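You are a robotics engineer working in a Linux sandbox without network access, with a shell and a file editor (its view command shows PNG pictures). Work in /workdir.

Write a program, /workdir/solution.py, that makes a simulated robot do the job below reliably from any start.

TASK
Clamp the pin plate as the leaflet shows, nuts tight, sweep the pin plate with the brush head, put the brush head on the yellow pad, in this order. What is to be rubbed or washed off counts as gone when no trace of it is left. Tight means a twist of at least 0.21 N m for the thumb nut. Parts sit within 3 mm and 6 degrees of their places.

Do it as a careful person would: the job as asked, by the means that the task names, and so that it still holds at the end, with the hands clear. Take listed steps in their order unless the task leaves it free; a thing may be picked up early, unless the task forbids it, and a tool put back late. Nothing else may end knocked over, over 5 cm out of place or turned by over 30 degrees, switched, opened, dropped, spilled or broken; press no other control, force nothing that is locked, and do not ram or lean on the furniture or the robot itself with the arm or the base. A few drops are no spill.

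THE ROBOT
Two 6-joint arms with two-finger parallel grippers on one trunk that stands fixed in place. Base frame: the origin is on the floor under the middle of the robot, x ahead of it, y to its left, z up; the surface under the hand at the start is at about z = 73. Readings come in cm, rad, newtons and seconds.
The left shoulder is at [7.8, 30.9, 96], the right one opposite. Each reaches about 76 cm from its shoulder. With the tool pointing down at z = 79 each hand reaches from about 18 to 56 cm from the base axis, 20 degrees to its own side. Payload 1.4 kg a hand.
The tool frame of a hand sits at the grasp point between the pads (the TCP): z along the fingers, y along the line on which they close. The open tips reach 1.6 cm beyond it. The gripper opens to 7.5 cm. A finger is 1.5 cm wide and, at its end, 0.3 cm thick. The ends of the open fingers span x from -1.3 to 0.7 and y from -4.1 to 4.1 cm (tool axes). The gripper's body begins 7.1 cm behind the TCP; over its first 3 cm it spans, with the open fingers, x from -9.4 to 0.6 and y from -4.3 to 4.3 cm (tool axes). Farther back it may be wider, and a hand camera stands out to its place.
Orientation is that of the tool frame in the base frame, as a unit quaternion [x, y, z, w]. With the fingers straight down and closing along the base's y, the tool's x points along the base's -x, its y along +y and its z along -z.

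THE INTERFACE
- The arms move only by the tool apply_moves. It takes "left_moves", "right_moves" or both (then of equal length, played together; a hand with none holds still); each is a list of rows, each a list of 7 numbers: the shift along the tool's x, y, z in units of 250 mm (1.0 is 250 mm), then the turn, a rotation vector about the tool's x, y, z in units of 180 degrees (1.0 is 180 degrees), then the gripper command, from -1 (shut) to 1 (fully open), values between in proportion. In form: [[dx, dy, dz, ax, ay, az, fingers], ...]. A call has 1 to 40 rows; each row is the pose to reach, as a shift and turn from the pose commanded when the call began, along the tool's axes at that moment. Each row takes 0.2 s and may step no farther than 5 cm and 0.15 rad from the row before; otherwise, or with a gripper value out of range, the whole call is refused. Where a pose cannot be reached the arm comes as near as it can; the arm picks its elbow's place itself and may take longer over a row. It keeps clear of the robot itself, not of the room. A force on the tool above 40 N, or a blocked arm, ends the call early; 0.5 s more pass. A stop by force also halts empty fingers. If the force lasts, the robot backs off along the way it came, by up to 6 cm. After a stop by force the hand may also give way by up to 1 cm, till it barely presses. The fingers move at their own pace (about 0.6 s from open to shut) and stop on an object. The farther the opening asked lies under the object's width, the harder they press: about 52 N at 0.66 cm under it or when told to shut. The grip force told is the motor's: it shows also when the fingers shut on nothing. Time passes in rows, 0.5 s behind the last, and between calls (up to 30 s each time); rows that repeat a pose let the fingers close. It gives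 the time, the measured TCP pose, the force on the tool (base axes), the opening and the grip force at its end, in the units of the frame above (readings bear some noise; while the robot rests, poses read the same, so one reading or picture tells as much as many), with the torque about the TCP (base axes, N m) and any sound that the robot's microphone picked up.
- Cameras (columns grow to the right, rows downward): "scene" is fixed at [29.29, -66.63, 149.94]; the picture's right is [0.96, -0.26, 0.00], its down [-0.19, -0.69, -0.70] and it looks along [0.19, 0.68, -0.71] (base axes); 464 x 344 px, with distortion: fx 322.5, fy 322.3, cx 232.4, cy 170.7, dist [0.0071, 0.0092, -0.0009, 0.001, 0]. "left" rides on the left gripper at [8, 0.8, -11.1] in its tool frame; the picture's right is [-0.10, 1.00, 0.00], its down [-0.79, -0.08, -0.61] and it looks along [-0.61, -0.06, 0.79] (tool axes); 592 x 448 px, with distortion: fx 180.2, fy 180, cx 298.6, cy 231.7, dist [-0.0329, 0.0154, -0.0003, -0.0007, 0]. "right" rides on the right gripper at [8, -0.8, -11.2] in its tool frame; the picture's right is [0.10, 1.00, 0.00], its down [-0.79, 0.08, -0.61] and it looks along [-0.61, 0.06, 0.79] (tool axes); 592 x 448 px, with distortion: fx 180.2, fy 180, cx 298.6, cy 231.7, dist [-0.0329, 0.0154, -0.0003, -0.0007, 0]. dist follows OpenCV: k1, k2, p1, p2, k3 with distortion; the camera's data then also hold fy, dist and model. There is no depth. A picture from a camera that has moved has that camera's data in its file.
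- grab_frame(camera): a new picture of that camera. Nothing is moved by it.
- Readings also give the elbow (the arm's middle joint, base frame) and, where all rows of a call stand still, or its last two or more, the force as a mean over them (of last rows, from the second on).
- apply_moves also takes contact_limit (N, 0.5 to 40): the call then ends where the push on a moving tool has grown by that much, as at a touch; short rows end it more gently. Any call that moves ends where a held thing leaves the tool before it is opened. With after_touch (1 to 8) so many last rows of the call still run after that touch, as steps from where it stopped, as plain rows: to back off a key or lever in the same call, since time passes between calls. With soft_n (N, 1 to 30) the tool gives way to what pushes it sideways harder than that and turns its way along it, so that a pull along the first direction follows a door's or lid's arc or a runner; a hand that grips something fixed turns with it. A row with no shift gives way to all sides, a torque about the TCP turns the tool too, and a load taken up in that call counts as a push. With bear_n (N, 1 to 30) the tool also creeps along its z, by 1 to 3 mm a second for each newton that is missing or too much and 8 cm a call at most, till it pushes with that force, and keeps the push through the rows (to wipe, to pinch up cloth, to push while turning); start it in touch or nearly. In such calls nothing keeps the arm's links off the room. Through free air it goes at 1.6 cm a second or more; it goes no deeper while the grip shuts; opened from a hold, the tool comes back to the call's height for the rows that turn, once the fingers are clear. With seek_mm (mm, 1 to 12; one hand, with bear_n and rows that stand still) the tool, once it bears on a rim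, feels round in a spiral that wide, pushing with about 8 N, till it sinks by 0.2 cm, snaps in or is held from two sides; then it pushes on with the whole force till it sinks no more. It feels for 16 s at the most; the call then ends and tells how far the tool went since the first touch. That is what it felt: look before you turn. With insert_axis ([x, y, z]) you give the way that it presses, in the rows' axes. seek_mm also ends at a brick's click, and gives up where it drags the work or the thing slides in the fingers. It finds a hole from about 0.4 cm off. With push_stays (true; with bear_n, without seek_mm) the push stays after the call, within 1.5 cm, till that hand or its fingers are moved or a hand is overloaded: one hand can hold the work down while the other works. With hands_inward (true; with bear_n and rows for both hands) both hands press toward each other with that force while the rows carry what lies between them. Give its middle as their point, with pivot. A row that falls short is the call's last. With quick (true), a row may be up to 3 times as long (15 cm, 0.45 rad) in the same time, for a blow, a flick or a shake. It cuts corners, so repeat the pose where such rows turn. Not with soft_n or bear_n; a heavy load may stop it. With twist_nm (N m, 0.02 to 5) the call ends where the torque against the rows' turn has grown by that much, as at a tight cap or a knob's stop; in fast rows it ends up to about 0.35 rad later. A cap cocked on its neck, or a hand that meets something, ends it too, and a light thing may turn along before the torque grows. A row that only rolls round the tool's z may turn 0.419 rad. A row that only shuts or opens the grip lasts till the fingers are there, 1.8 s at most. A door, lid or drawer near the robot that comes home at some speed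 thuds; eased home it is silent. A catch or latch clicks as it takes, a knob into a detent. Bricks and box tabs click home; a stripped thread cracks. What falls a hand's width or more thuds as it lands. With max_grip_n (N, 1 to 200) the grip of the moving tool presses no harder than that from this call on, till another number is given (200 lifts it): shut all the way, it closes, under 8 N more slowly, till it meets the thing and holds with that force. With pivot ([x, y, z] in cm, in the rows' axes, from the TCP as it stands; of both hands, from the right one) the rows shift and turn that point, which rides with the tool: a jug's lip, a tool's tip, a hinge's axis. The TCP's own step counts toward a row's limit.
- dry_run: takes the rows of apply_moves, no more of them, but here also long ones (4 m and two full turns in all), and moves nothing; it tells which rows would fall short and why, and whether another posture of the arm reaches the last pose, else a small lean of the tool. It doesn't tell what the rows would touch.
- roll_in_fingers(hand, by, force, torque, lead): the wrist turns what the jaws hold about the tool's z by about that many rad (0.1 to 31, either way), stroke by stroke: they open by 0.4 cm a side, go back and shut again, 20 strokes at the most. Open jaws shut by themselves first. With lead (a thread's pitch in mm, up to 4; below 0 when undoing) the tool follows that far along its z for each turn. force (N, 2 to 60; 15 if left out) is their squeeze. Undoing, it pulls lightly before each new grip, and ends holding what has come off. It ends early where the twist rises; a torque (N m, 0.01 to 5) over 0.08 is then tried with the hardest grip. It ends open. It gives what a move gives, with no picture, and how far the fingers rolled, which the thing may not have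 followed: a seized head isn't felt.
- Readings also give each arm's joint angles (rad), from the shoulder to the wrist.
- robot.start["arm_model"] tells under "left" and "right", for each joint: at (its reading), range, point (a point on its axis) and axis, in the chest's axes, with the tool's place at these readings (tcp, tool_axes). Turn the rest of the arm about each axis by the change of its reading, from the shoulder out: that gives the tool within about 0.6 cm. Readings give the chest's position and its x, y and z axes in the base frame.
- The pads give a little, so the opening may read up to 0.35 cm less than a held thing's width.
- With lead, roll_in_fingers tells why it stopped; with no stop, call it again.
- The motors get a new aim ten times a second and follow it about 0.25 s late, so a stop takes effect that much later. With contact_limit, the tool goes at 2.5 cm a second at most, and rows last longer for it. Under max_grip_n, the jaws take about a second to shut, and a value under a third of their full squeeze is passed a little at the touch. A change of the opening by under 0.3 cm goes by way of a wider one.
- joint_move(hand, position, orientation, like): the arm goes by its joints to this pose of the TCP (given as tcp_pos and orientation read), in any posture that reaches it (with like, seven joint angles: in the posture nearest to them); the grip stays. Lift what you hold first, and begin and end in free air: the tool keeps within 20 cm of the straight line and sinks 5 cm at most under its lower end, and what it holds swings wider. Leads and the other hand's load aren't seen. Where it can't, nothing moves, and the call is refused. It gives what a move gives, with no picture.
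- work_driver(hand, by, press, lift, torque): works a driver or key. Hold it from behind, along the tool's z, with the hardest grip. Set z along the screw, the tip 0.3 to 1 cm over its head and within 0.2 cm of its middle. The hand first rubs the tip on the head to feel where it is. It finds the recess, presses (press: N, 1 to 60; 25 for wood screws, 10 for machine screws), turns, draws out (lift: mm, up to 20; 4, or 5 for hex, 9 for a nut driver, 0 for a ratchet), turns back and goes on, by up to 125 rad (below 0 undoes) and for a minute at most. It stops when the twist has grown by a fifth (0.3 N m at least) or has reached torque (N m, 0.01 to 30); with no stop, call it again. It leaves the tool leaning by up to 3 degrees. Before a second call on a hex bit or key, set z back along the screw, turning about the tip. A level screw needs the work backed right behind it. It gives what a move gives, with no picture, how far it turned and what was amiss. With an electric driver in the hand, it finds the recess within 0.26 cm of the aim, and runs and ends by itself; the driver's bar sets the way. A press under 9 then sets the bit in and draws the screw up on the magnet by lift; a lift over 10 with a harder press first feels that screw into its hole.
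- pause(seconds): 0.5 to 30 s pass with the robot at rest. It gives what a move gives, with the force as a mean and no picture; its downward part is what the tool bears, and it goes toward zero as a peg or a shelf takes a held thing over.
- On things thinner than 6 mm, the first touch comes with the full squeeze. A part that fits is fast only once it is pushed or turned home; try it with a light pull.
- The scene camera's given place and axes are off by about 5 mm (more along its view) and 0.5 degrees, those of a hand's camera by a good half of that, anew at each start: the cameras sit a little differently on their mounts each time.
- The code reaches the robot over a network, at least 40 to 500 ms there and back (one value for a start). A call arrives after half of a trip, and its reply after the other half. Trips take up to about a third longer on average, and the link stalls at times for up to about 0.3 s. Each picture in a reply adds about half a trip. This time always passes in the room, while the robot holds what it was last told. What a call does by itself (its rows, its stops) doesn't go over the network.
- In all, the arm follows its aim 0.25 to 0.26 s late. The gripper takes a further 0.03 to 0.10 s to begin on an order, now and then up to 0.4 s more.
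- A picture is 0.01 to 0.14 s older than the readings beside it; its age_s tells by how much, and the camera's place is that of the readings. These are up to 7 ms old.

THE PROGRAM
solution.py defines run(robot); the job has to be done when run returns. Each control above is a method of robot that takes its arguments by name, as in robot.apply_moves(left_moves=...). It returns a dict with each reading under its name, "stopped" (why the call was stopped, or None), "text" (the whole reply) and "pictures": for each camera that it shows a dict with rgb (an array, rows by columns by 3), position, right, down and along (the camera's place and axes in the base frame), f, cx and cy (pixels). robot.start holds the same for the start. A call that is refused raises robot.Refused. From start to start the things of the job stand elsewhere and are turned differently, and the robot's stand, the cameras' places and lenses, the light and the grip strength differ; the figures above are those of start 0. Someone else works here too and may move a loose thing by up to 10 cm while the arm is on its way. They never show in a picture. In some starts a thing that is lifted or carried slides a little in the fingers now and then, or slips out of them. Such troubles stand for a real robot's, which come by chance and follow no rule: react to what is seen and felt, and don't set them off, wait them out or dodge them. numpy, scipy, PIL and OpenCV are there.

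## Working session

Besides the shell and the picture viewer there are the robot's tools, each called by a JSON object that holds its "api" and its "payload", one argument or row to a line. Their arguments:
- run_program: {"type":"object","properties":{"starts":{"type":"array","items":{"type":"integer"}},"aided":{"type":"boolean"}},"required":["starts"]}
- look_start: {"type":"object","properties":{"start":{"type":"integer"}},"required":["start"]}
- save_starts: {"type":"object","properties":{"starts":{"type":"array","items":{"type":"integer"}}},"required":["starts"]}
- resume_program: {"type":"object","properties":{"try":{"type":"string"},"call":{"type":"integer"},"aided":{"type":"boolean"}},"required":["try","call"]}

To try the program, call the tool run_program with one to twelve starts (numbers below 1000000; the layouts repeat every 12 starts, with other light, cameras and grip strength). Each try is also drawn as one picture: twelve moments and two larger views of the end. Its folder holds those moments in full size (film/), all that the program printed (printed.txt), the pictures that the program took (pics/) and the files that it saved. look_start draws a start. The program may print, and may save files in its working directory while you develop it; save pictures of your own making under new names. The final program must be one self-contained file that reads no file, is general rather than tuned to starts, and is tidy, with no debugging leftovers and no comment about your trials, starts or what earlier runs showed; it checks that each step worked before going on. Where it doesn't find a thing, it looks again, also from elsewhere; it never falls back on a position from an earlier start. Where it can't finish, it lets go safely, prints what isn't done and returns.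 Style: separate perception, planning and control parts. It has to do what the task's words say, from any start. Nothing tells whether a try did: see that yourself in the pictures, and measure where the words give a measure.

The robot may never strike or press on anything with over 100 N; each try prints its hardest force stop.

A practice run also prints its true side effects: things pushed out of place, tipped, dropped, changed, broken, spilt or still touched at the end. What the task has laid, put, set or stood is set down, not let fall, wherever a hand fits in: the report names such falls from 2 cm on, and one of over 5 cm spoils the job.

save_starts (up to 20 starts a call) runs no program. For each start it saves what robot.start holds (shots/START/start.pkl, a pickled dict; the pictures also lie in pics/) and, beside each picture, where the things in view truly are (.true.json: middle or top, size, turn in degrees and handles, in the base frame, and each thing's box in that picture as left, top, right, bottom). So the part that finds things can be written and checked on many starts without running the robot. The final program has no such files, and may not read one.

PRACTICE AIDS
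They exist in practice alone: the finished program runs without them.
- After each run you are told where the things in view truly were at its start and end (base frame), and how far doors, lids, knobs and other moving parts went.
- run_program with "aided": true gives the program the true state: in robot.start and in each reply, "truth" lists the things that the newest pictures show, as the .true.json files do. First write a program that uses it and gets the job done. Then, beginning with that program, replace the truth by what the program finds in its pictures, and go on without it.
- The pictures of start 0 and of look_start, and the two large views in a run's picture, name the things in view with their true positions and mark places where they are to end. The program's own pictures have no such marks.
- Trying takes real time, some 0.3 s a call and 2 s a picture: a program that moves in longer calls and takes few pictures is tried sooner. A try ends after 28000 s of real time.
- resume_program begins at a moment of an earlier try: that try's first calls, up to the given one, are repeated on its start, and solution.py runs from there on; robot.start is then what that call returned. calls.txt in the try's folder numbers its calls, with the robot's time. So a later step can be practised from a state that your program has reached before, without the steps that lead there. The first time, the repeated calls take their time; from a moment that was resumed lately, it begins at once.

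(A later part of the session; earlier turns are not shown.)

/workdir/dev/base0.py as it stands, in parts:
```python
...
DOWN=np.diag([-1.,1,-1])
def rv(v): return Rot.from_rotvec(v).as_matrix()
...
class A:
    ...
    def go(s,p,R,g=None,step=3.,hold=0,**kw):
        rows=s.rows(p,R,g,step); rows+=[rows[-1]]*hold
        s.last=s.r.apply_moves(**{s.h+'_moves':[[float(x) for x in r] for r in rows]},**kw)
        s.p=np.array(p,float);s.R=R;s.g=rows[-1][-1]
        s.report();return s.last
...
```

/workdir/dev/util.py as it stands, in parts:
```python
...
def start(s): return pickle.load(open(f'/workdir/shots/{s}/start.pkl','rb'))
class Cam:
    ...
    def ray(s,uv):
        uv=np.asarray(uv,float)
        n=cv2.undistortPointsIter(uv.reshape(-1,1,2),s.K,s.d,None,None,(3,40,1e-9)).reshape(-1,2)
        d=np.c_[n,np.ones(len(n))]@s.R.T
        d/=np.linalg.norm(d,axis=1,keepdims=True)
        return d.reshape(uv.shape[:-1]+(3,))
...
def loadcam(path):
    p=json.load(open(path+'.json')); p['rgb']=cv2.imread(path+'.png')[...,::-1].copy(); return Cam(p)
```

{"api": "run_program", "payload": {
  "starts": [9]
}}

```text
start 9: the program ran to its end; ended at 56 s after 50 calls; force stops 0; side effects: none; picture: runs/004_start9/film.png
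truly, at the start (base frame, cm): locating pin middle [50.6, 38.7, 75.6], turned 128.0 degrees; locating pin middle [59.1, 18.3, 75.6], turned -39.0 degrees; rest button middle [64.9, 10.7, 74.2], turned -11.0 degrees; rest button middle [54.3, 40.0, 75.0], turned 86.0 degrees; stop pin middle [44.4, 43.3, 75.7], turned 134.0 degrees; stop pin middle [61.6, 34.2, 74.9], turned -2.0 degrees; pin plate middle [56.5, -24.8, 74.7], turned -90.0 degrees; heel post middle [66.7, 7.1, 75.5], turned -89.0 degrees; buffer sleeve middle [58.0, -9.7, 75.1], turned -164.0 degrees; strap clamp middle [43.1, -20.4, 74.4], turned 90.0 degrees; thick washer middle [37.4, -19.0, 74.8], turned -90.0 degrees; heel post middle [60.4, -4.9, 76.3], turned -48.0 degrees; buffer sleeve middle [65.0, -19.2, 74.3], turned 178.0 degrees; strap clamp middle [43.1, -33.1, 74.4], turned -90.0 degrees; thick washer middle [37.4, -24.5, 74.8], turned -90.0 degrees; thumb nut middle [37.4, -30.0, 74.6], turned -90.0 degrees
truly, at the end (base frame, cm): locating pin middle [50.6, 38.7, 75.6], turned 128.0 degrees; locating pin middle [59.1, 18.3, 75.6], turned -39.0 degrees; rest button middle [64.9, 10.7, 74.2], turned -11.0 degrees; rest button middle [54.3, 40.0, 75.0], turned 86.0 degrees; stop pin middle [44.4, 43.3, 75.7], turned 134.0 degrees; stop pin middle [61.6, 34.2, 74.9], turned -2.0 degrees; pin plate middle [56.5, -24.8, 74.7], turned -90.0 degrees; heel post middle [66.7, 7.1, 75.5], turned -89.0 degrees; buffer sleeve middle [58.0, -9.7, 75.1], turned -164.0 degrees; strap clamp middle [43.1, -20.4, 74.4], turned 90.0 degrees; thick washer middle [37.4, -19.0, 74.8], turned -90.0 degrees; heel post middle [60.4, -4.9, 76.3], turned -48.0 degrees; buffer sleeve middle [65.0, -19.2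, 74.3], turned 178.0 degrees; strap clamp middle [43.1, -33.1, 74.4], turned -90.0 degrees; thick washer middle [37.4, -24.5, 74.8], turned -90.0 degrees; thumb nut middle [37.4, -30.0, 74.6], turned -90.0 degrees
.87  0.59  0.  ] rot [-1.15 11.32 -2.03] F [-0.6, -0.6, 0.0] None
right t 15.2 cmd [ 76.   2. 104.] err [-12.56  -2.89  -1.75] rot [-0.85 13.95 -2.12] F [-0.1, -0.4, -0.2] None
right t 17.0 cmd [ 79.   2. 106.] err [-12.35  -3.12  -2.76] rot [-1.35 14.36 -1.87] F [0.5, -0.2, -0.5] None
right t 18.8 cmd [ 76.   2. 101.] err [-13.24  -3.31  -1.89] rot [-1.68 13.9  -2.14] F [3.5, 2.7, 0.1] None
right t 20.6 cmd [73.  2. 97.] err [-14.04  -3.34  -1.12] rot [-1.87 14.27 -2.11] F [2.5, 2.2, 0.5] None
right t 22.4 cmd [70.  2. 93.] err [-15.13  -3.07  -0.2 ] rot [-1.83 14.51 -2.14] F [1.5, 0.3, 0.1] None
right t 24.4 cmd [ 66.   2. 102.] err [-12.75  -2.67   0.4 ] rot [-1.55 14.17 -2.12] F [-0.2, -0.5, -0.3] None
right t 26.2 cmd [ 55.  -6. 102.] err [-12.61  -2.13   3.43] rot [-1.44 14.11 -2.07] F [-0.3, 0.4, -1.1] None
right t 27.8 cmd [ 30.41 -13.81 100.75] err [2.26 2.83 6.5 ] rot [ -1.79 -16.21  -1.66] F [2.5, 1.6, 1.2] None
left t 30.4 cmd [ 55.  19. 102.] err [-0.36 -0.09  0.03] rot [-0.1   0.1  -0.05] F [0.7, 0.7, 1.2] None
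left t 32.8 cmd [ 76.  19. 104.] err [-0.23  0.06  0.85] rot [-0.27 -1.38  0.45] F [-1.2, -0.6, 0.9] None
left t 34.2 cmd [ 79.  19. 106.] err [-2.86  0.14 -3.28] rot [1.06 8.09 0.26] F [-1.8, -1.2, -1.3] None
left t 36.0 cmd [ 76.  19. 101.] err [-3.49  0.34 -2.25] rot [1.19 7.63 0.04] F [4.8, -1.0, 0.2] None
left t 37.9 cmd [73. 19. 97.] err [-3.86  0.12 -1.31] rot [1.06 7.02 0.05] F [2.6, -0.4, 0.3] None
left t 39.6 cmd [70. 19. 93.] err [-4.14  0.22 -0.94] rot [1.19 6.73 0.12] F [3.1, -0.6, -1.0] None
left t 41.7 cmd [ 66.  19. 102.] err [-3.12  0.05 -0.51] rot [1.04 6.13 0.07] F [0.7, -0.8, -0.9] None
left t 43.5 cmd [ 76.  11. 104.] err [-3.95  0.95 -0.92] rot [ 0.66  5.86 -0.38] F [-2.4, -0.7, -0.4] None
left t 44.9 cmd [ 79.  11. 106.] err [-6.65  1.04 -4.61] rot [ 2.42 14.82  0.04] F [0.7, -1.3, -1.6] None
left t 46.7 cmd [ 76.  11. 101.] err [-7.46  1.31 -2.8 ] rot [ 2.17 13.38 -0.01] F [2.4, -1.0, 1.0] None
left t 48.5 cmd [73. 11. 97.] err [-8.4   1.48 -1.99] rot [ 2.11 13.26  0.12] F [3.4, -1.1, 0.2] None
left t 50.3 cmd [70. 11. 93.] err [-9.15  1.47 -1.22] rot [ 1.88 13.31 -0.32] F [2.7, -1.6, 0.1] None
left t 52.3 cmd [ 66.  11. 102.] err [-6.97  0.95 -0.46] rot [ 1.85 13.06 -0.06] F [0.7, 0.1, -1.1] None
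left t 54.1 cmd [ 55.  19. 102.] err [-6.65  0.81  2.23] rot [ 1.8  12.8  -0.05] F [-0.4, 0.1, -0.4] None
left t 56.0 cmd [ 30.79  13.09 100.72] err [5.2  3.69 5.47] rot [  1.8  -11.72   0.04] F [-0.2, 0.6, -0.4] None
```

```bash
cd /workdir; python3 -c "
import cv2,numpy as np,glob
fs=sorted(glob.glob('runs/004_start9/pics/0*_right.png'))[1:]+sorted(glob.glob('runs/004_start9/pics/0*_left.png'))[1:]
print(fs)
ims=[cv2.imread(f)[::-1,::-1][200:] for f in fs]
ims=[ims[i] for i in (0,1,2,3,4,5,10,11,12,13,14,15)]
cv2.imwrite('pics/a.png',np.vstack([np.hstack(ims[i:i+3]) for i in range(0,12,3)]))"
```

```text
['runs/004_start9/pics/003_right.png', 'runs/004_start9/pics/006_right.png', 'runs/004_start9/pics/008_right.png', 'runs/004_start9/pics/010_right.png', 'runs/004_start9/pics/013_right.png', 'runs/004_start9/pics/016_right.png', 'runs/004_start9/pics/019_right.png', 'runs/004_start9/pics/021_right.png', 'runs/004_start9/pics/023_right.png', 'runs/004_start9/pics/026_right.png', 'runs/004_start9/pics/034_left.png', 'runs/004_start9/pics/036_left.png', 'runs/004_start9/pics/038_left.png', 'runs/004_start9/pics/041_left.png', 'runs/004_start9/pics/043_left.png', 'runs/004_start9/pics/047_left.png', 'runs/004_start9/pics/049_left.png', 'runs/004_start9/pics/051_left.png', 'runs/004_start9/pics/054_left.png', 'runs/004_start9/pics/056_left.png']
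```

View /workdir/pics/a.png

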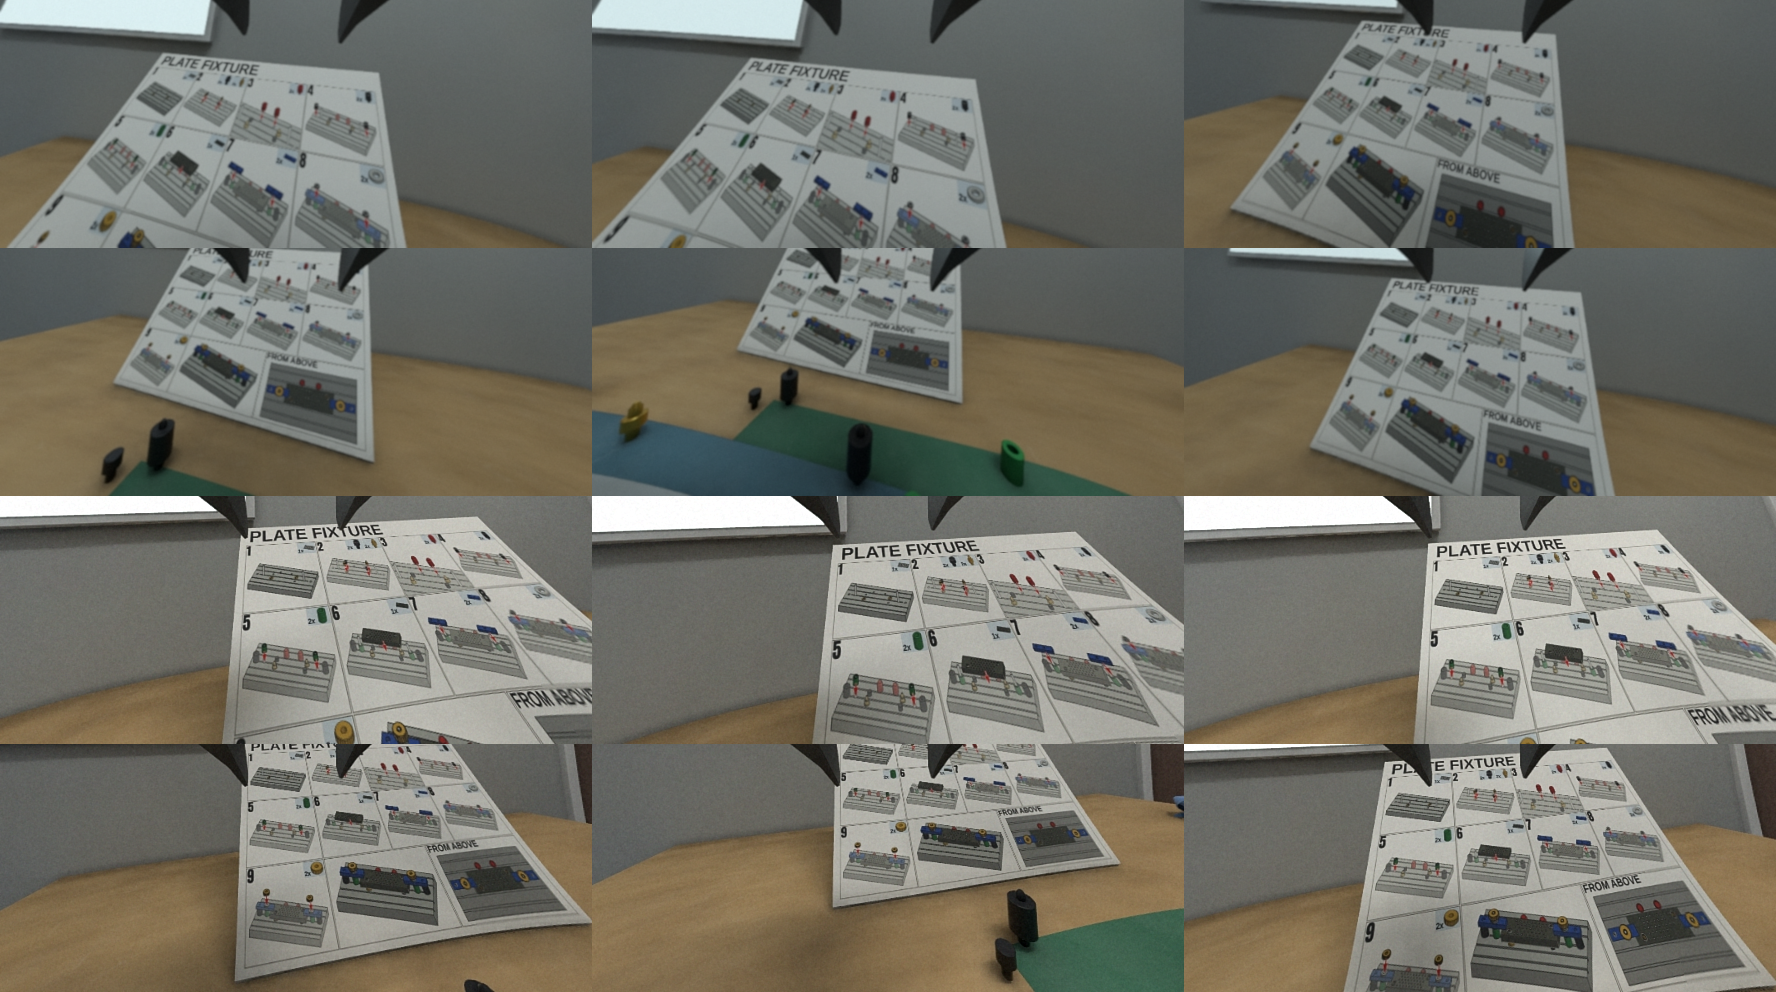

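```bash
cd /workdir/dev; cat > leaf.py <<'EOF'
from util import *
import glob
fs=sorted(glob.glob('../runs/004_start9/pics/0*_left.png'))[1:]
W,H=1760,1240
def und(c,uv):
    d=c.ray(np.array(uv,float))@c.R; return d[:,:2]/d[:,2:]
def warp(c,Hm):
    g=np.stack(np.meshgrid(np.arange(W),np.arange(H)),-1).reshape(-1,2).astype(float)
    n=cv2.perspectiveTransform(g[None],Hm)[0]
    r2=(n**2).sum(1);k=c.d;s=1+k[0]*r2+k[1]*r2*r2
    x,y=n.T
    u=(x*s+2*k[2]*x*y+k[3]*(r2+2*x*x))*c.K[0,0]+c.K[0,2];v=(y*s+k[2]*(r2+2*y*y)+2*k[3]*x*y)*c.K[1,1]+c.K[1,2]
    u=u.reshape(H,W).astype('f4');v=v.reshape(H,W).astype('f4')
    im=cv2.remap(c.rgb[...,::-1].copy(),u,v,cv2.INTER_LANCZOS4)
    J=np.abs(np.gradient(u,axis=1)*np.gradient(v,axis=0)-np.gradient(u,axis=0)*np.gradient(v,axis=1))
    ok=(u>2)&(u<589)&(v>2)&(v<200)
    return im,J*ok
cams=[loadcam(f[:-4]) for f in fs]
c=cams[3]
# corners in flipped picture
pts=np.array([(250,200-2),(437,200-16),(592+10,200+180),(235,200+237)],float)
uv=np.c_[591-pts[:,0],447-pts[:,1]]
dst=np.array([(0,0),(W,0),(W,H),(0,H)],float)
H0=cv2.getPerspectiveTransform(dst.astype('f4'),und(c,uv).astype('f4'))
ref,_=warp(c,H0); cv2.imwrite('../pics/ref.png',ref)
sift=cv2.SIFT_create()
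def feats(im): return sift.detectAndCompute(cv2.resize(cv2.cvtColor(im,6),None,fx=.4,fy=.4,interpolation=cv2.INTER_AREA),None)
kr,dr=feats(ref)
n0=np.array([-.89,0,.45]);P0=np.array([79.,5,85])
d=np.c_[und(c,uv),np.ones(4)]@c.R.T;X=c.p+d*(((P0-c.p)@n0)/(d@n0))[:,None]
acc=0;ws=0
for c2 in cams:
    q=(X-c2.p)@c2.R;H1=cv2.getPerspectiveTransform(dst.astype('f4'),(q[:,:2]/q[:,2:]).astype('f4'))
    for it in range(2):
        im,w=warp(c2,H1);k,dd=feats(im)
        m=[a for a,b in cv2.BFMatcher().knnMatch(dr,dd,k=2) if a.distance<.75*b.distance]
        Hh,inl=cv2.findHomography(np.array([kr[a.queryIdx].pt for a in m])/.4,np.array([k[a.trainIdx].pt for a in m])/.4,cv2.RANSAC,3)
        H1=H1@Hh
    im,w=warp(c2,H1);print(inl.sum())
    w=w**2
    acc=acc+im*w[...,None];ws=ws+w
out=acc/(ws[...,None]+1e-12)
out=out+1.2*(out-cv2.GaussianBlur(out,(0,0),4))
cv2.imwrite('../pics/leaf.png',np.clip(out*1.35,0,255))
EOF
python3 leaf.py
```

```text
253
195
267
2007
318
355
249
358
288
173[ WARN:0@7.445] global loadsave.cpp:1063 imwrite_ Unsupported depth image for selected encoder is fallbacked to CV_8U.
```

View /workdir/pics/leaf.png

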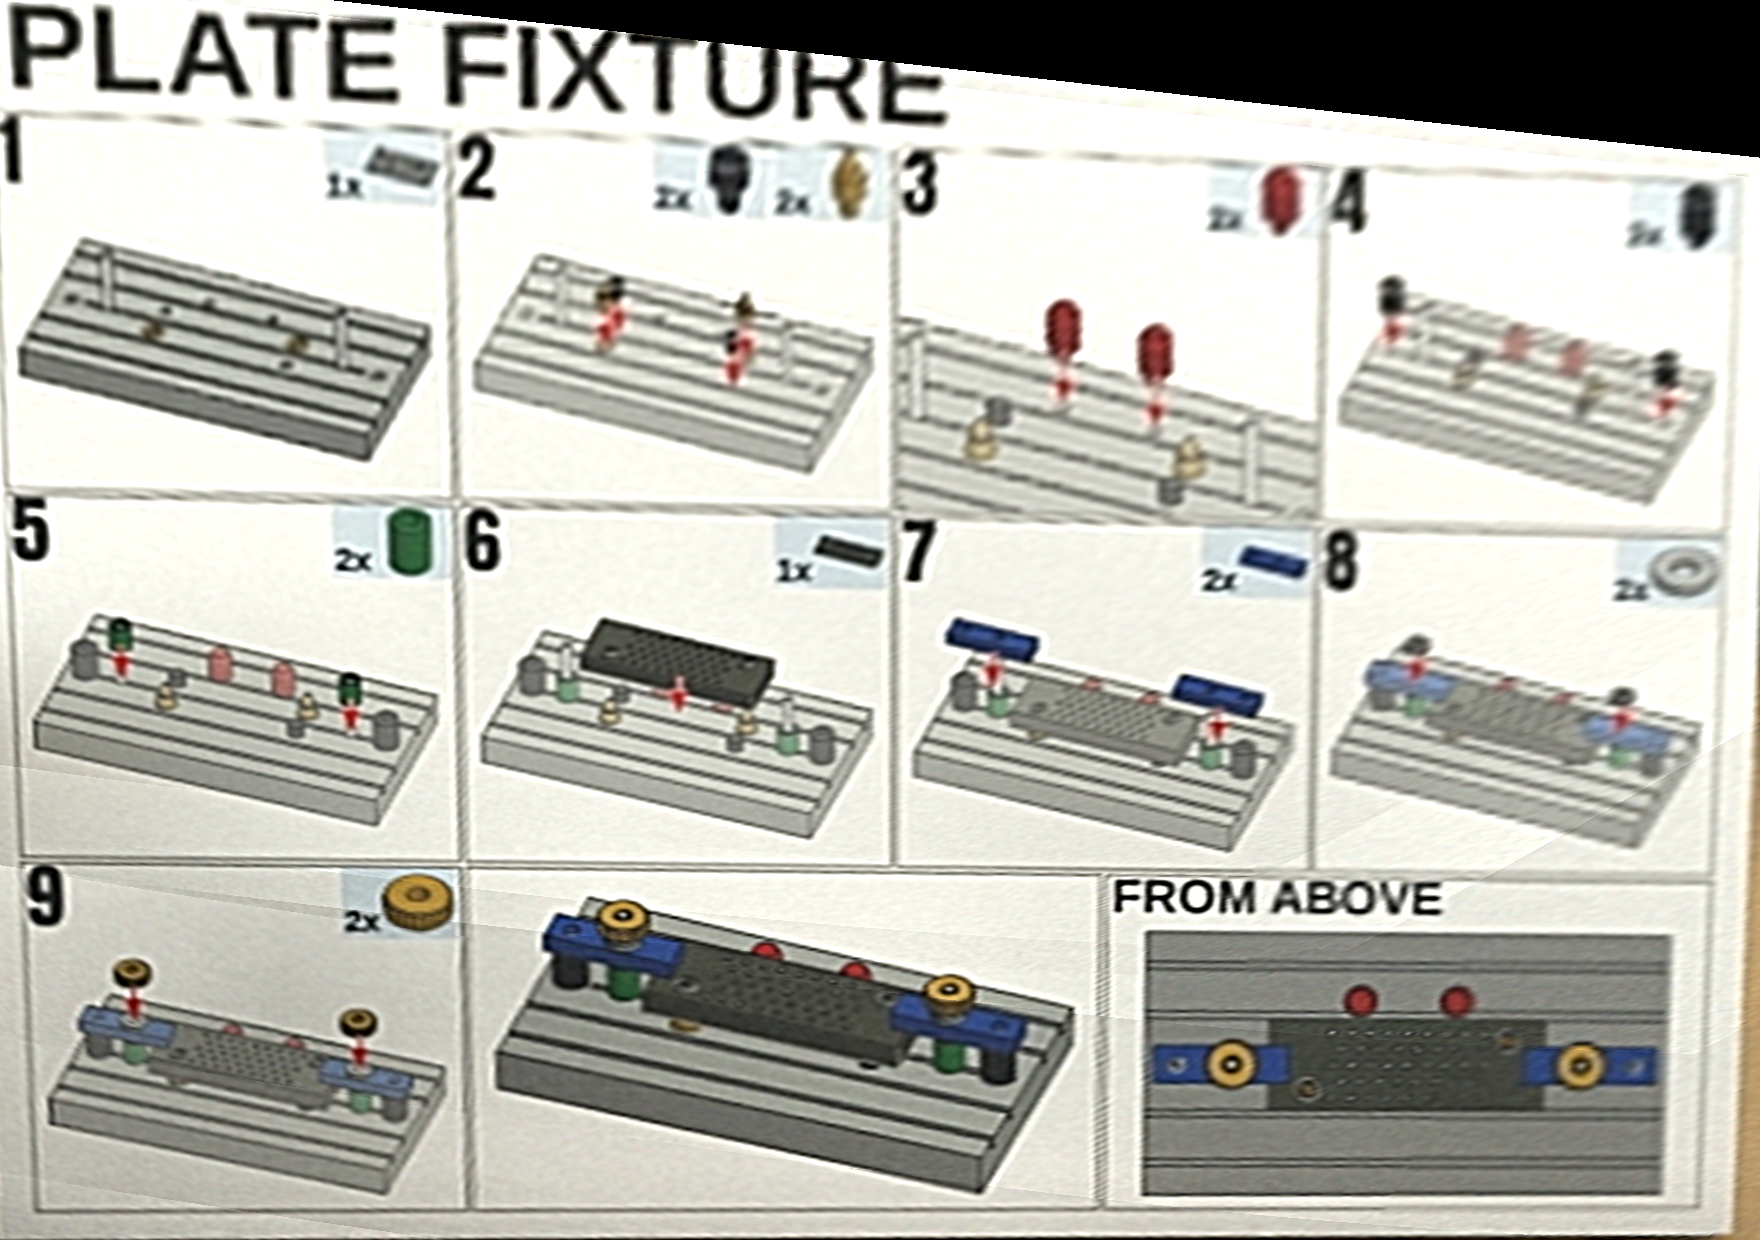

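```bash
cd /workdir/dev; cat > kin0.py <<'EOF'
from util import *
from scipy.spatial.transform import Rotation as Rot
np.set_printoptions(precision=3,suppress=True,linewidth=160)
J=[0,1,3,4,5,6]
def rod(a,t):
    K=np.array([[0,-a[2],a[1]],[a[2],0,-a[0]],[-a[1],a[0],0]]);return np.eye(3)+np.sin(t)*K+(1-np.cos(t))*K@K
class Kin:
    def __init__(s,st,h):
        m=st['arm_model'][h];s.q0=np.array(m['at'])[J];s.rng=np.array(m['range'])[J]
        s.pt=np.array(m['point'])[J]+[0,0,96];s.ax=np.array(m['axis'])[J];s.ax/=np.linalg.norm(s.ax,axis=1,keepdims=True)
        s.tcp=np.array(m['tcp'])+[0,0,96];s.R=Rot.from_matrix(np.array(m['tool_axes']).T).as_matrix()
    def fk(s,q):
        R=np.eye(3);t=np.zeros(3);ax=[];pt=[]
        for i in range(6):
            ax.append(R@s.ax[i]);pt.append(R@s.pt[i]+t)
            Q=rod(s.ax[i],q[i]-s.q0[i]);t=t+R@(s.pt[i]-Q@s.pt[i]);R=R@Q
        return R@s.tcp+t,R@s.R,np.array(ax),np.array(pt)
    def ik(s,p,R,q=None):
        q=s.q0.copy() if q is None else q.copy()
        for it in range(60):
            pp,RR,ax,pt=s.fk(q)
            e=np.r_[p-pp,20*Rot.from_matrix(R@RR.T).as_rotvec()]
            if np.abs(e).max()<1e-3:return q
            Jm=np.r_[np.cross(ax,pp-pt).T,20*ax.T]
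            dq=np.linalg.solve(Jm.T@Jm+1*np.eye(6),Jm.T@e);dq*=min(1,.4/np.abs(dq).max())
            q=np.clip(q+dq,s.rng[:,0],s.rng[:,1])
        return None
if __name__=='__main__':
    log=pickle.load(open('../runs/003_start0/log.pkl','rb'))
    for h in('left','right'):
        k=Kin(log[0],h)
        p,R,ax,pt=k.fk(np.zeros(6));print(h,p,R,ax,pt,sep='\n')
        for r in log[1::2]:
            p,R,_,_=k.fk(np.array(r[h+'_joint angles'])[J])
            print(p-r[h+'_tcp_pos'],np.degrees(Rot.from_matrix(R@Rot.from_quat(r[h+'_orientation']).as_matrix().T).as_rotvec()))
    k=Kin(log[0],'right')
    for z in (75,80,86,92):
      for tilt in(-45,-30,-15,0,10,20,30,45,60):
        R=Rot.from_rotvec([0,-np.radians(tilt),0]).as_matrix()@np.diag([-1.,1,-1])
        ok=[r for r in np.arange(10,80,1.) if k.ik(np.array([6+r,-30,z]),R) is not None]
        print(z,tilt,ok[0] if ok else None,ok[-1] if ok else None)
EOF
python3 kin0.py
```

```text
left
[  6.417  13.37  154.301]
[[ 1. -0.  0.]
 [ 0. -0. -1.]
 [ 0.  1. -0.]]
[[ 0.  0. -1.]
 [-0.  1.  0.]
 [-0.  1.  0.]
 [-0.  1. -0.]
 [-1. -0.  0.]
 [-0.  1.  0.]]
[[  6.     30.     91.91 ]
 [  7.999  30.002  96.   ]
 [  8.007  30.    122.404]
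 [  2.013  29.999 146.9  ]
 [ -1.941  29.997 154.296]
 [  2.019  26.464 154.296]]
[-0.028  0.003 -0.04 ] [ 0.008  0.023 -0.056]
[-0.018  0.013 -0.04 ] [ 0.008  0.023 -0.056]
[-0.018  0.003 -0.04 ] [ 0.008  0.023 -0.056]
[-0.018  0.013 -0.04 ] [ 0.008  0.023 -0.056]
[-0.018  0.013 -0.04 ] [ 0.008  0.023 -0.056]
[-0.018  0.013 -0.04 ] [ 0.008  0.023 -0.056]
[-0.018  0.013 -0.04 ] [ 0.008  0.023 -0.056]
[ 0.004 -0.     0.038] [-0.042 -0.141 -0.062]
[-0.005  0.058  0.005] [-0.006 -0.05  -0.014]
[-0.038 -0.003 -0.08 ] [ 0.035  0.062 -0.075]
[-0.006  0.002  0.001] [ 0.017 -0.01   0.074]
[-0.023 -0.08   0.059] [-0.097  0.103 -0.108]
[-0.001 -0.02   0.   ] [-0.019 -0.017 -0.056]
[-0.005  0.002 -0.058] [ 0.102  0.035 -0.057]
right
[  6.401 -13.378 154.294]
[[ 1.  0. -0.]
 [ 0.  0.  1.]
 [ 0. -1.  0.]]
[[ 0.  0.  1.]
 [-0.  1.  0.]
 [-0.  1. -0.]
 [-0.  1.  0.]
 [ 1.  0.  0.]
 [-0.  1.  0.]]
[[  6.    -30.     91.91 ]
 [  8.001 -29.996  96.   ]
 [  7.998 -29.993 122.403]
 [  2.001 -29.997 146.898]
 [ -1.956 -30.006 154.296]
 [  1.999 -26.474 154.296]]
[ 0.017 -0.016  0.073] [ 0.016 -0.15   0.029]
[0.001 0.005 0.086] [ 0.086 -0.146 -0.027]
[-0.022  0.015  0.044] [ 0.036  0.025 -0.007]
[-0.008 -0.026  0.012] [-0.001  0.044 -0.084]
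[-0.024  0.064  0.005] [-0.04  -0.053 -0.036]
[-0.007  0.061  0.037] [ 0.009 -0.03   0.035]
[-0.034 -0.008  0.048] [ 0.113 -0.088  0.045]
[-0.024 -0.009  0.026] [ 0.039 -0.03  -0.047]
[-0.014 -0.009  0.026] [ 0.039 -0.03  -0.047]
[-0.014 -0.009  0.026] [ 0.039 -0.03  -0.047]
[-0.004 -0.009  0.026] [ 0.039 -0.03  -0.047]
[-0.004 -0.009  0.016] [ 0.039 -0.03  -0.047]
[-0.012 -0.019 -0.005] [ 0.011  0.02  -0.047]
[-0.012 -0.019 -0.005] [ 0.011  0.02  -0.047]
75 -45 10.0 28.0
75 -30 10.0 35.0
75 -15 10.0 42.0
75 0 10.0 49.0
75 10 10.0 53.0
75 20 14.0 57.0
75 30 19.0 61.0
75 45 25.0 67.0
75 60 33.0 71.0
80 -45 10.0 26.0
80 -30 10.0 34.0
80 -15 10.0 42.0
80 0 10.0 48.0
80 10 10.0 52.0
80 20 10.0 57.0
80 30 15.0 61.0
80 45 24.0 67.0
80 60 30.0 72.0
86 -45 10.0 22.0
86 -30 10.0 30.0
86 -15 10.0 39.0
86 0 10.0 47.0
86 10 10.0 51.0
86 20 10.0 55.0
86 30 10.0 60.0
86 45 13.0 66.0
86 60 27.0 71.0
92 -45 10.0 14.0
92 -30 10.0 23.0
92 -15 10.0 34.0
92 0 10.0 44.0
92 10 10.0 49.0
92 20 10.0 53.0
92 30 10.0 58.0
92 45 10.0 64.0
92 60 17.0 70.0
```

{"api": "save_starts", "payload": {
  "starts": [12,13,14,15,16,17,18,19,20,21,22,23,1007,50003]
}}

```text
shots/12: start.pkl, pics/000_scene.true.json, pics/000_right.true.json, pics/000_left.true.json
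shots/13: start.pkl, pics/000_scene.true.json, pics/000_right.true.json, pics/000_left.true.json
shots/14: start.pkl, pics/000_scene.true.json, pics/000_right.true.json, pics/000_left.true.json
shots/15: start.pkl, pics/000_scene.true.json, pics/000_right.true.json, pics/000_left.true.json
shots/16: start.pkl, pics/000_scene.true.json, pics/000_right.true.json, pics/000_left.true.json
shots/17: start.pkl, pics/000_scene.true.json, pics/000_right.true.json, pics/000_left.true.json
shots/18: start.pkl, pics/000_scene.true.json, pics/000_right.true.json, pics/000_left.true.json
shots/19: start.pkl, pics/000_scene.true.json, pics/000_right.true.json, pics/000_left.true.json
shots/20: start.pkl, pics/000_scene.true.json, pics/000_right.true.json, pics/000_left.true.json
shots/21: start.pkl, pics/000_scene.true.json, pics/000_right.true.json, pics/000_left.true.json
shots/22: start.pkl, pics/000_scene.true.json, pics/000_right.true.json, pics/000_left.true.json
shots/23: start.pkl, pics/000_scene.true.json, pics/000_right.true.json, pics/000_left.true.json
shots/1007: start.pkl, pics/000_scene.true.json, pics/000_right.true.json, pics/000_left.true.json
shots/50003: start.pkl, pics/000_scene.true.json, pics/000_right.true.json, pics/000_left.true.json
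```

```bash
cd /workdir; python3 -c "
import json,glob,pickle,os
def L(s):
    seen={}
    for c in ['scene','left','right']:
        d=json.load(open(f'shots/{s}/pics/000_{c}.true.json'))
        for t in d['things']:
            seen[(t['name'],tuple(t.get('centre',t.get('top',[]))))]=t
    return set(seen)
for s in list(range(12,24))+[1007,50003]:
    st=pickle.load(open(f'shots/{s}/start.pkl','rb'))
    print(s,L(s)-L(s%12),st['pictures']['scene']['position'],st['pictures']['scene']['f'],st['left_tcp_pos'])
import cv2,numpy as np
ims=[cv2.imread(f'shots/{s}/pics/000_right.png')[60:300] for s in range(24)]
cv2.imwrite('pics/a.png',np.vstack([np.hstack(ims[i:i+3]) for i in range(0,21,3)]))
"
```

```text
12 {('strap clamp', (66.4, -22.5, 73.6))} [ 40.17 -81.79 126.13] 378.1 [27.93, 43.58, 100.62]
13 {('stop pin', (41.2, 47.6, 73.9))} [ 22.87  10.14 187.71] 448.9 [28.12, 42.91, 100.39]
14 set() [  6.14  90.26 113.33] 460.4 [31.01, 12.3, 100.73]
15 {('thumb nut', (37.4, -41.2, 74.6))} [  21.39 -108.68  159.79] 460.4 [29.0, 41.64, 100.56]
16 {('heel post', (65.1, -27.2, 75.5))} [ 13.    13.61 178.07] 382.1 [27.84, 43.53, 100.52]
17 {('rest button', (65.0, 19.9, 74.2))} [  4.92  -2.07 186.61] 397.7 [27.84, 43.64, 100.57]
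18 set() [  16.05 -123.76  128.8 ] 460.4 [28.22, 42.81, 100.65]
19 set() [  7.25   5.81 180.61] 359.1 [29.54, 40.59, 100.63]
20 set() [ 17.32 -83.22 141.58] 417.8 [29.8, 40.3, 100.46]
21 set() [ 16.56  87.68 116.89] 419.5 [30.59, 13.4, 100.75]
22 set() [  7.84  -9.27 182.06] 373.1 [27.46, 43.78, 100.45]
23 {('locating pin', (59.6, 10.8, 75.6))} [  3.13  83.82 115.48] 409.4 [25.26, 10.47, 103.22]
1007 set() [  2.71 -64.81 192.03] 448.7 [27.51, 44.04, 100.42]
50003 {('locating pin', (59.6, 10.8, 75.6))} [  18.31 -100.93  175.46] 460.4 [27.57, 44.03, 100.48]
```

View /workdir/pics/a.png

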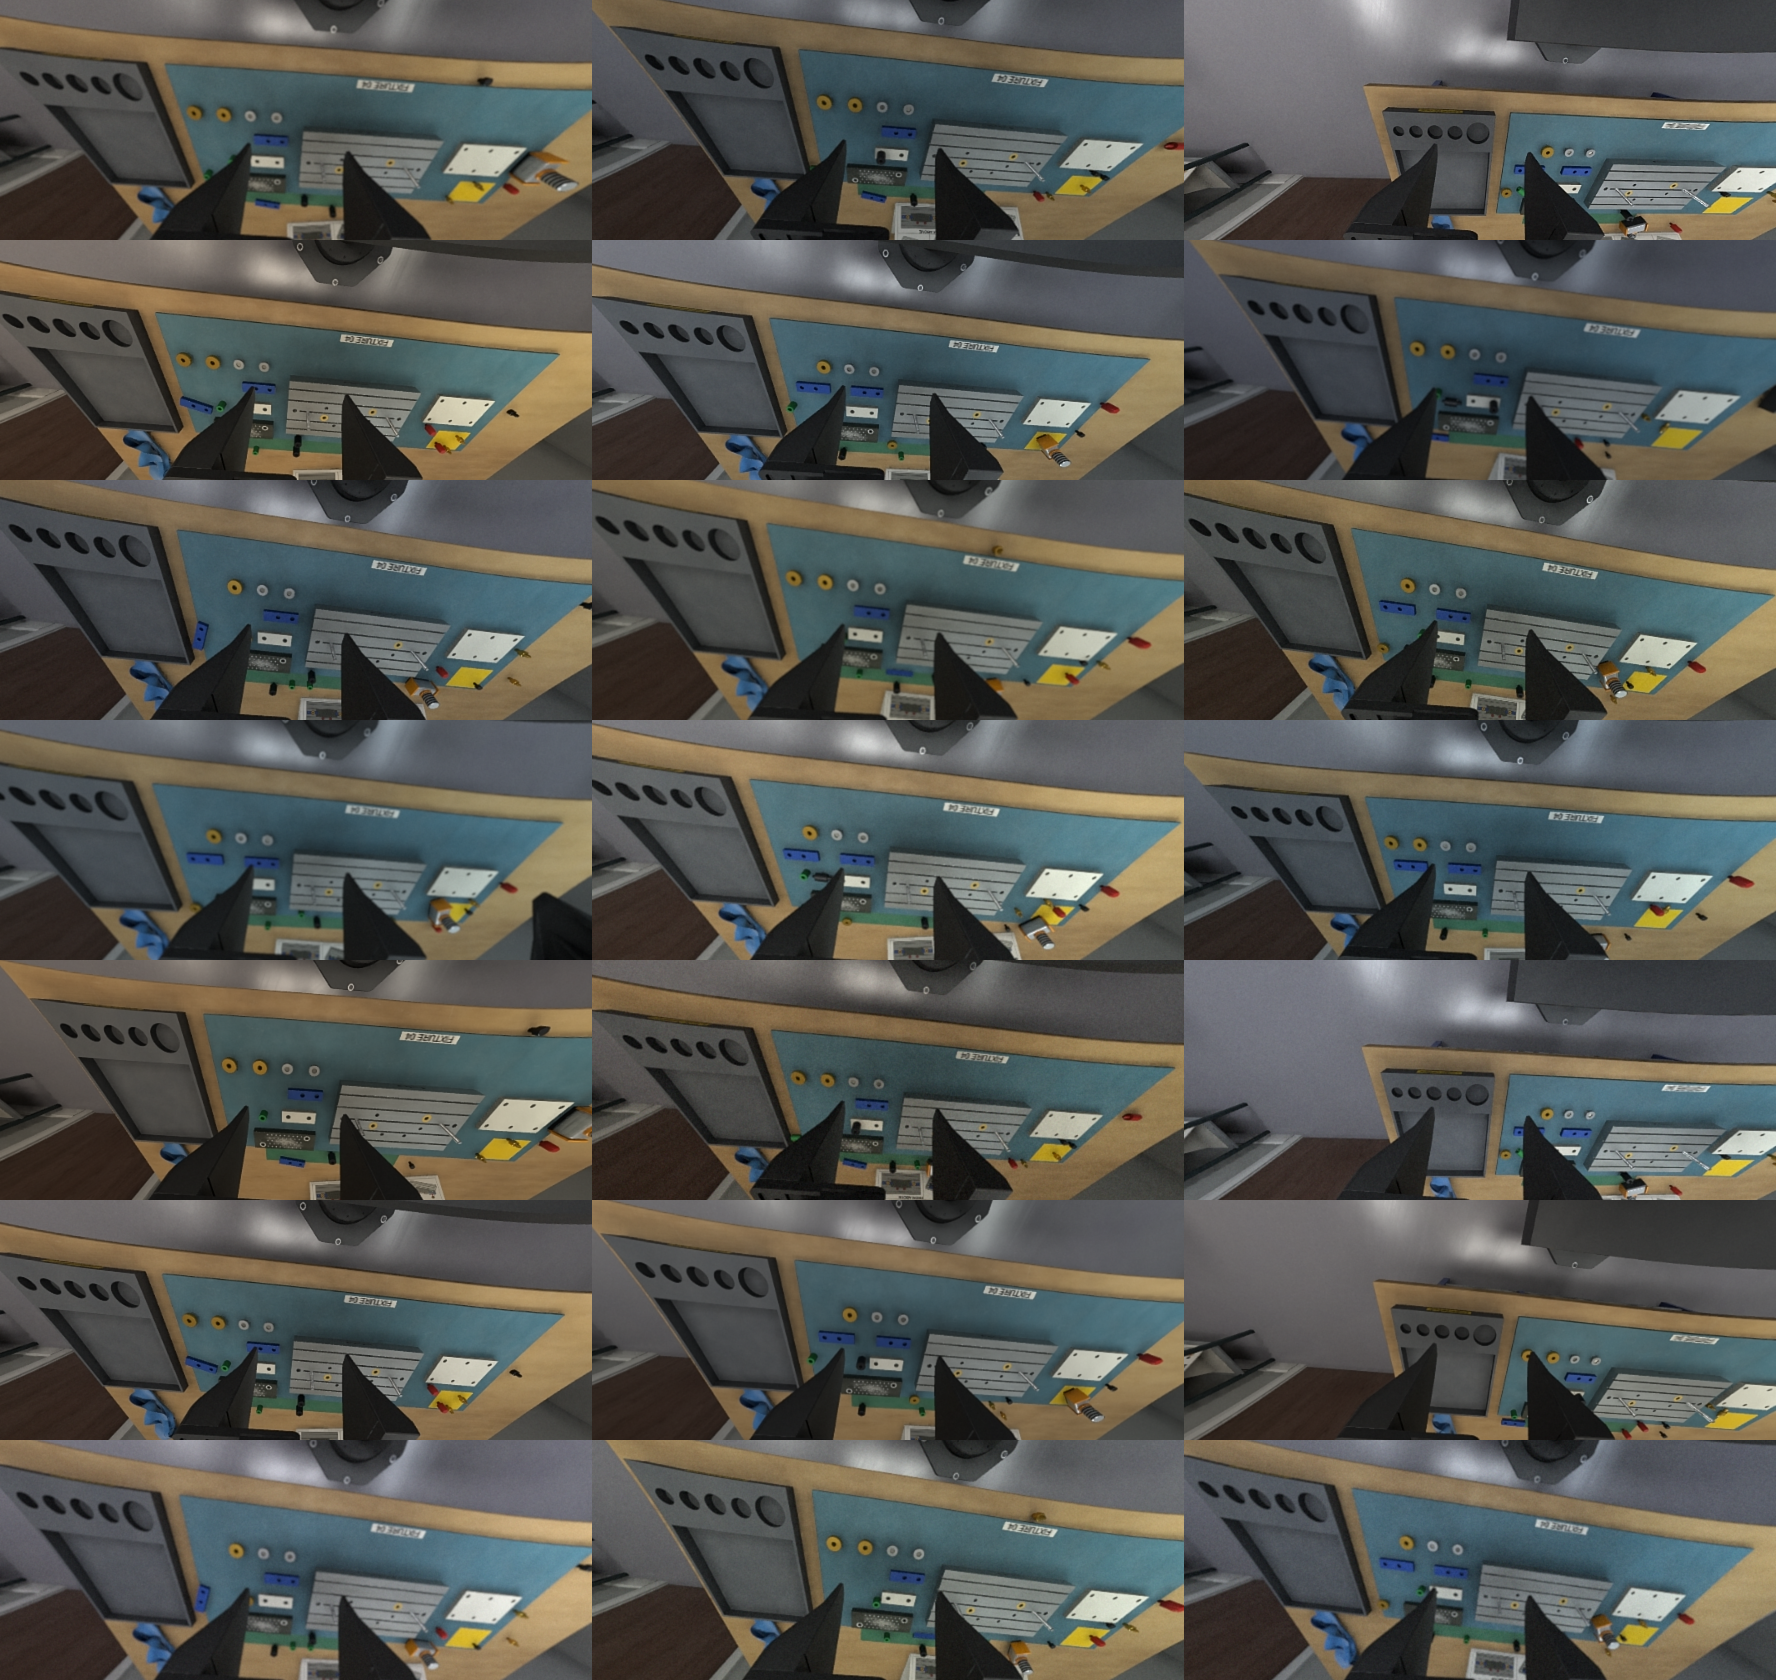

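```bash
cd /workdir; cat >> dev/base0.py <<'EOF'
J=[0,1,3,4,5,6]
def rod(a,t):
    K=np.array([[0,-a[2],a[1]],[a[2],0,-a[0]],[-a[1],a[0],0]]);return np.eye(3)+np.sin(t)*K+(1-np.cos(t))*K@K
class Kin:
    def __init__(s,st,h):
        m=st['arm_model'][h];s.q0=np.array(m['at'])[J];s.rng=np.array(m['range'])[J]
        s.pt=np.array(m['point'])[J]+[0,0,96];s.ax=np.array(m['axis'])[J];s.ax/=np.linalg.norm(s.ax,axis=1,keepdims=True)
        s.tcp=np.array(m['tcp'])+[0,0,96];s.R=Rot.from_matrix(np.array(m['tool_axes']).T).as_matrix()
    def fk(s,q):
        R=np.eye(3);t=np.zeros(3);ax=[];pt=[]
        for i in range(6):
            ax.append(R@s.ax[i]);pt.append(R@s.pt[i]+t)
            Q=rod(s.ax[i],q[i]-s.q0[i]);t=t+R@(s.pt[i]-Q@s.pt[i]);R=R@Q
        return R@s.tcp+t,R@s.R,np.array(ax),np.array(pt)
    def ik(s,p,R,q=None):
        q=s.q0.copy() if q is None else q.copy()
        for it in range(60):
            pp,RR,ax,pt=s.fk(q)
            e=np.r_[p-pp,20*Rot.from_matrix(R@RR.T).as_rotvec()]
            if np.abs(e).max()<1e-3:return q
            Jm=np.r_[np.cross(ax,pp-pt).T,20*ax.T]
            dq=np.linalg.solve(Jm.T@Jm+1*np.eye(6),Jm.T@e);dq*=min(1,.4/np.abs(dq).max())
            q=np.clip(q+dq,s.rng[:,0]+.05,s.rng[:,1]-.05)
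        return None
def RT(az,tilt): return rv([0,0,np.radians(az)])@rv([0,-np.radians(tilt),0])@DOWN
def strip(r):
    r=dict(r);r['pictures']={k:{a:b for a,b in v.items()} for k,v in r['pictures'].items()};return r
EOF
cat dev/base0.py > solution.py; cat >> solution.py <<'EOF'
def run(robot):
    log=[]
    rng=np.random.default_rng(1)
    for h,sg in(('right',-1),('left',1)):
        a=A(robot,h);k=Kin(robot.start,h)
        p0,R0=a.p.copy(),a.R.copy()
        n=0
        while n<30:
            p=np.array([rng.uniform(34,62),sg*rng.uniform(-8,40),rng.uniform(86,92)])
            if n%2: p[1]=sg*rng.uniform(-5,15)+3
            az=np.degrees(np.arctan2(p[1]-30*sg,p[0]-6))+rng.uniform(-60,60)
            R=RT(az,rng.uniform(-15,35))
            if k.ik(p,R) is None: continue
            w=Rot.from_matrix(R@a.R.T).as_rotvec()
            if any(k.ik(a.p+(p-a.p)*t,rv(w*t)@a.R) is None for t in(.25,.5,.75)): continue
            g=[1,.2,-.3,-1][n%4]
            r=a.go(p,R,g=g,hold=1)
            f=robot.grab_frame(camera=h);log.append((h,p,R,strip(r),f['pictures'][h]));n+=1
        a.go(a.p+[-5,0,5],a.R)
        a.go(p0,R0)
    pickle.dump((strip(robot.start),log),open('log.pkl','wb'))
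EOF
```

```text
(no output)
```

{"api": "run_program", "payload": {
  "starts": [10],
  "aided": true
}}

```text
start 10: the program ran to its end; ended at 248 s after 124 calls; force stops 0; side effects: none; picture: runs/006_start10/film.png
truly, at the start (base frame, cm): locating pin middle [54.5, 24.5, 75.6], turned -85.0 degrees; locating pin middle [50.3, 30.7, 75.6], turned 149.0 degrees; rest button middle [62.6, 26.0, 74.2], turned 120.0 degrees; rest button middle [51.3, 42.0, 75.0], turned 167.0 degrees; stop pin middle [44.6, 42.4, 75.7], turned -132.0 degrees; stop pin middle [52.8, 35.1, 75.7], turned 123.0 degrees; pin plate middle [56.5, -24.8, 74.7], turned -90.0 degrees; heel post middle [61.7, -0.7, 75.5], turned 88.0 degrees; buffer sleeve middle [48.1, -33.0, 75.1], turned -24.0 degrees; strap clamp middle [43.1, -20.4, 74.4], turned 90.0 degrees; thick washer middle [37.4, -19.0, 74.8], turned -90.0 degrees; heel post middle [48.7, -29.0, 74.9], turned -3.0 degrees; buffer sleeve middle [60.1, -36.2, 75.1], turned 126.0 degrees; strap clamp middle [43.1, -33.1, 74.4], turned -90.0 degrees; thick washer middle [37.4, -24.5, 74.8], turned -90.0 degrees; thumb nut middle [37.4, -30.0, 74.6], turned -90.0 degrees
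truly, at the end (base frame, cm): locating pin middle [54.5, 24.5, 75.6], turned -85.0 degrees; locating pin middle [50.3, 30.7, 75.6], turned 149.0 degrees; rest button middle [62.6, 26.0, 74.2], turned 120.0 degrees; rest button middle [51.3, 42.0, 75.0], turned 167.0 degrees; stop pin middle [44.6, 42.4, 75.7], turned -132.0 degrees; stop pin middle [52.8, 35.1, 75.7], turned 123.0 degrees; pin plate middle [56.5, -24.8, 74.7], turned -90.0 degrees; heel post middle [61.7, -0.7, 75.5], turned 88.0 degrees; buffer sleeve middle [48.1, -33.0, 75.1], turned -24.0 degrees; strap clamp middle [43.1, -20.4, 74.4], turned 90.0 degrees; thick washer middle [37.4, -19.0, 74.8], turned -90.0 degrees; heel post middle [48.7, -29.0, 74.9], turned -3.0 degrees; buffer sleeve middle [60.1, -36.2, 75.1], turned 126.0 degrees; strap clamp middle [43.1, -33.1, 74.4], turned -90.0 degrees; thick washer middle [37.4, -24.5, 74.8], turned -90.0 degrees; thumb nut middle [37.4, -30.0, 74.6], turned -90.0 degrees
cmd [39.53 10.28 88.32] err [ 0.09 -0.05  0.02] rot [ 0.15 -0.52  0.26] F [-2.3, 1.5, 0.4] None
left t 164.3 cmd [47.35 22.69 88.3 ] err [-0.06 -0.1  -0.04] rot [-0.18  0.45 -0.51] F [1.3, -0.9, -0.6] None
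left t 169.6 cmd [42.39  3.46 88.8 ] err [0.05 0.06 0.09] rot [ 0.21 -0.17  0.33] F [0.1, -0.8, -0.2] None
left t 172.6 cmd [43.02 18.   88.41] err [-0.05 -0.06 -0.12] rot [ 0.37  0.34 -0.36] F [1.2, -0.3, -0.1] None
left t 175.9 cmd [38.77 -0.17 86.23] err [ 0.21 -0.    0.19] rot [ 0.05 -0.15  0.33] F [-0.8, 1.4, 1.1] None
left t 181.2 cmd [54.34 33.67 86.3 ] err [ 0.12 -0.07  0.05] rot [-0.12 -0.32 -0.31] F [-3.7, -0.1, -0.6] None
left t 185.8 cmd [45.66  8.27 87.85] err [0.14 0.   0.17] rot [ 0.3  -0.43  0.17] F [-2.4, 1.1, -0.7] None
left t 188.7 cmd [36.91 10.9  86.82] err [-0.03  0.05 -0.08] rot [-0.03  0.27 -0.49] F [0.9, 0.0, -0.1] None
left t 191.9 cmd [37.68  6.46 89.34] err [-0.01 -0.05  0.  ] rot [-0.41  0.15 -0.46] F [-0.4, 0.6, 0.8] None
left t 196.6 cmd [40.19 -0.   91.49] err [ 0.04 -0.01  0.09] rot [-0.1  -0.15  0.29] F [-1.6, 0.6, -0.8] None
left t 199.8 cmd [42.75 16.52 89.32] err [-0.01 -0.08  0.03] rot [-0.28 -0.07  0.14] F [-1.6, 0.0, -0.2] None
left t 205.3 cmd [54.   38.28 90.58] err [-0.06 -0.11  0.14] rot [-0.35 -0.06 -0.66] F [-0.3, -0.5, -0.1] None
left t 209.1 cmd [56.55 14.06 89.76] err [ 0.04 -0.13  0.17] rot [-0.37 -0.31 -0.42] F [-3.2, 1.4, -0.4] None
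left t 213.6 cmd [45.74  4.72 86.12] err [0.13 0.06 0.05] rot [-0.09 -0.41  0.4 ] F [-0.8, 0.5, 0.9] None
left t 216.5 cmd [34.56  8.64 87.87] err [-0.05  0.09 -0.07] rot [ 0.13  0.12 -0.44] F [1.5, -0.9, -0.4] None
left t 221.0 cmd [39.81 18.96 90.67] err [-0.02 -0.12  0.02] rot [-0.11 -0.33 -0.78] F [-0.9, 0.5, -0.5] None
left t 226.8 cmd [37.79  6.43 90.05] err [0.07 0.06 0.1 ] rot [-0.21 -0.54  0.36] F [-1.7, 1.6, 0.3] None
left t 230.0 cmd [44.05 -3.81 88.22] err [-0.08  0.15  0.19] rot [ 0.27  0.15 -0.48] F [-2.6, 2.2, -1.3] None
left t 234.1 cmd [42.96 15.75 89.23] err [ 0.04 -0.08 -0.07] rot [-0.08 -0.01 -0.39] F [2.1, -0.5, -0.5] None
left t 238.3 cmd [47.58 14.63 91.23] err [0.06 0.   0.08] rot [ 0.01 -0.54  0.19] F [-2.1, 1.6, -0.3] None
left t 241.2 cmd [48.98  7.98 89.59] err [-0.19 -0.04 -0.07] rot [ 0.11  0.44 -0.51] F [2.4, -0.2, 0.6] None
left t 243.6 cmd [43.98  7.98 94.59] err [ 0.03 -0.08 -0.13] rot [-0.16  0.03 -0.44] F [2.3, -0.6, 0.8] None
left t 247.4 cmd [ 27.49  43.86 100.51] err [ 0.01 -0.05  0.02] rot [ 0.   -0.23  0.11] F [-1.0, -1.1, -0.2] None
```

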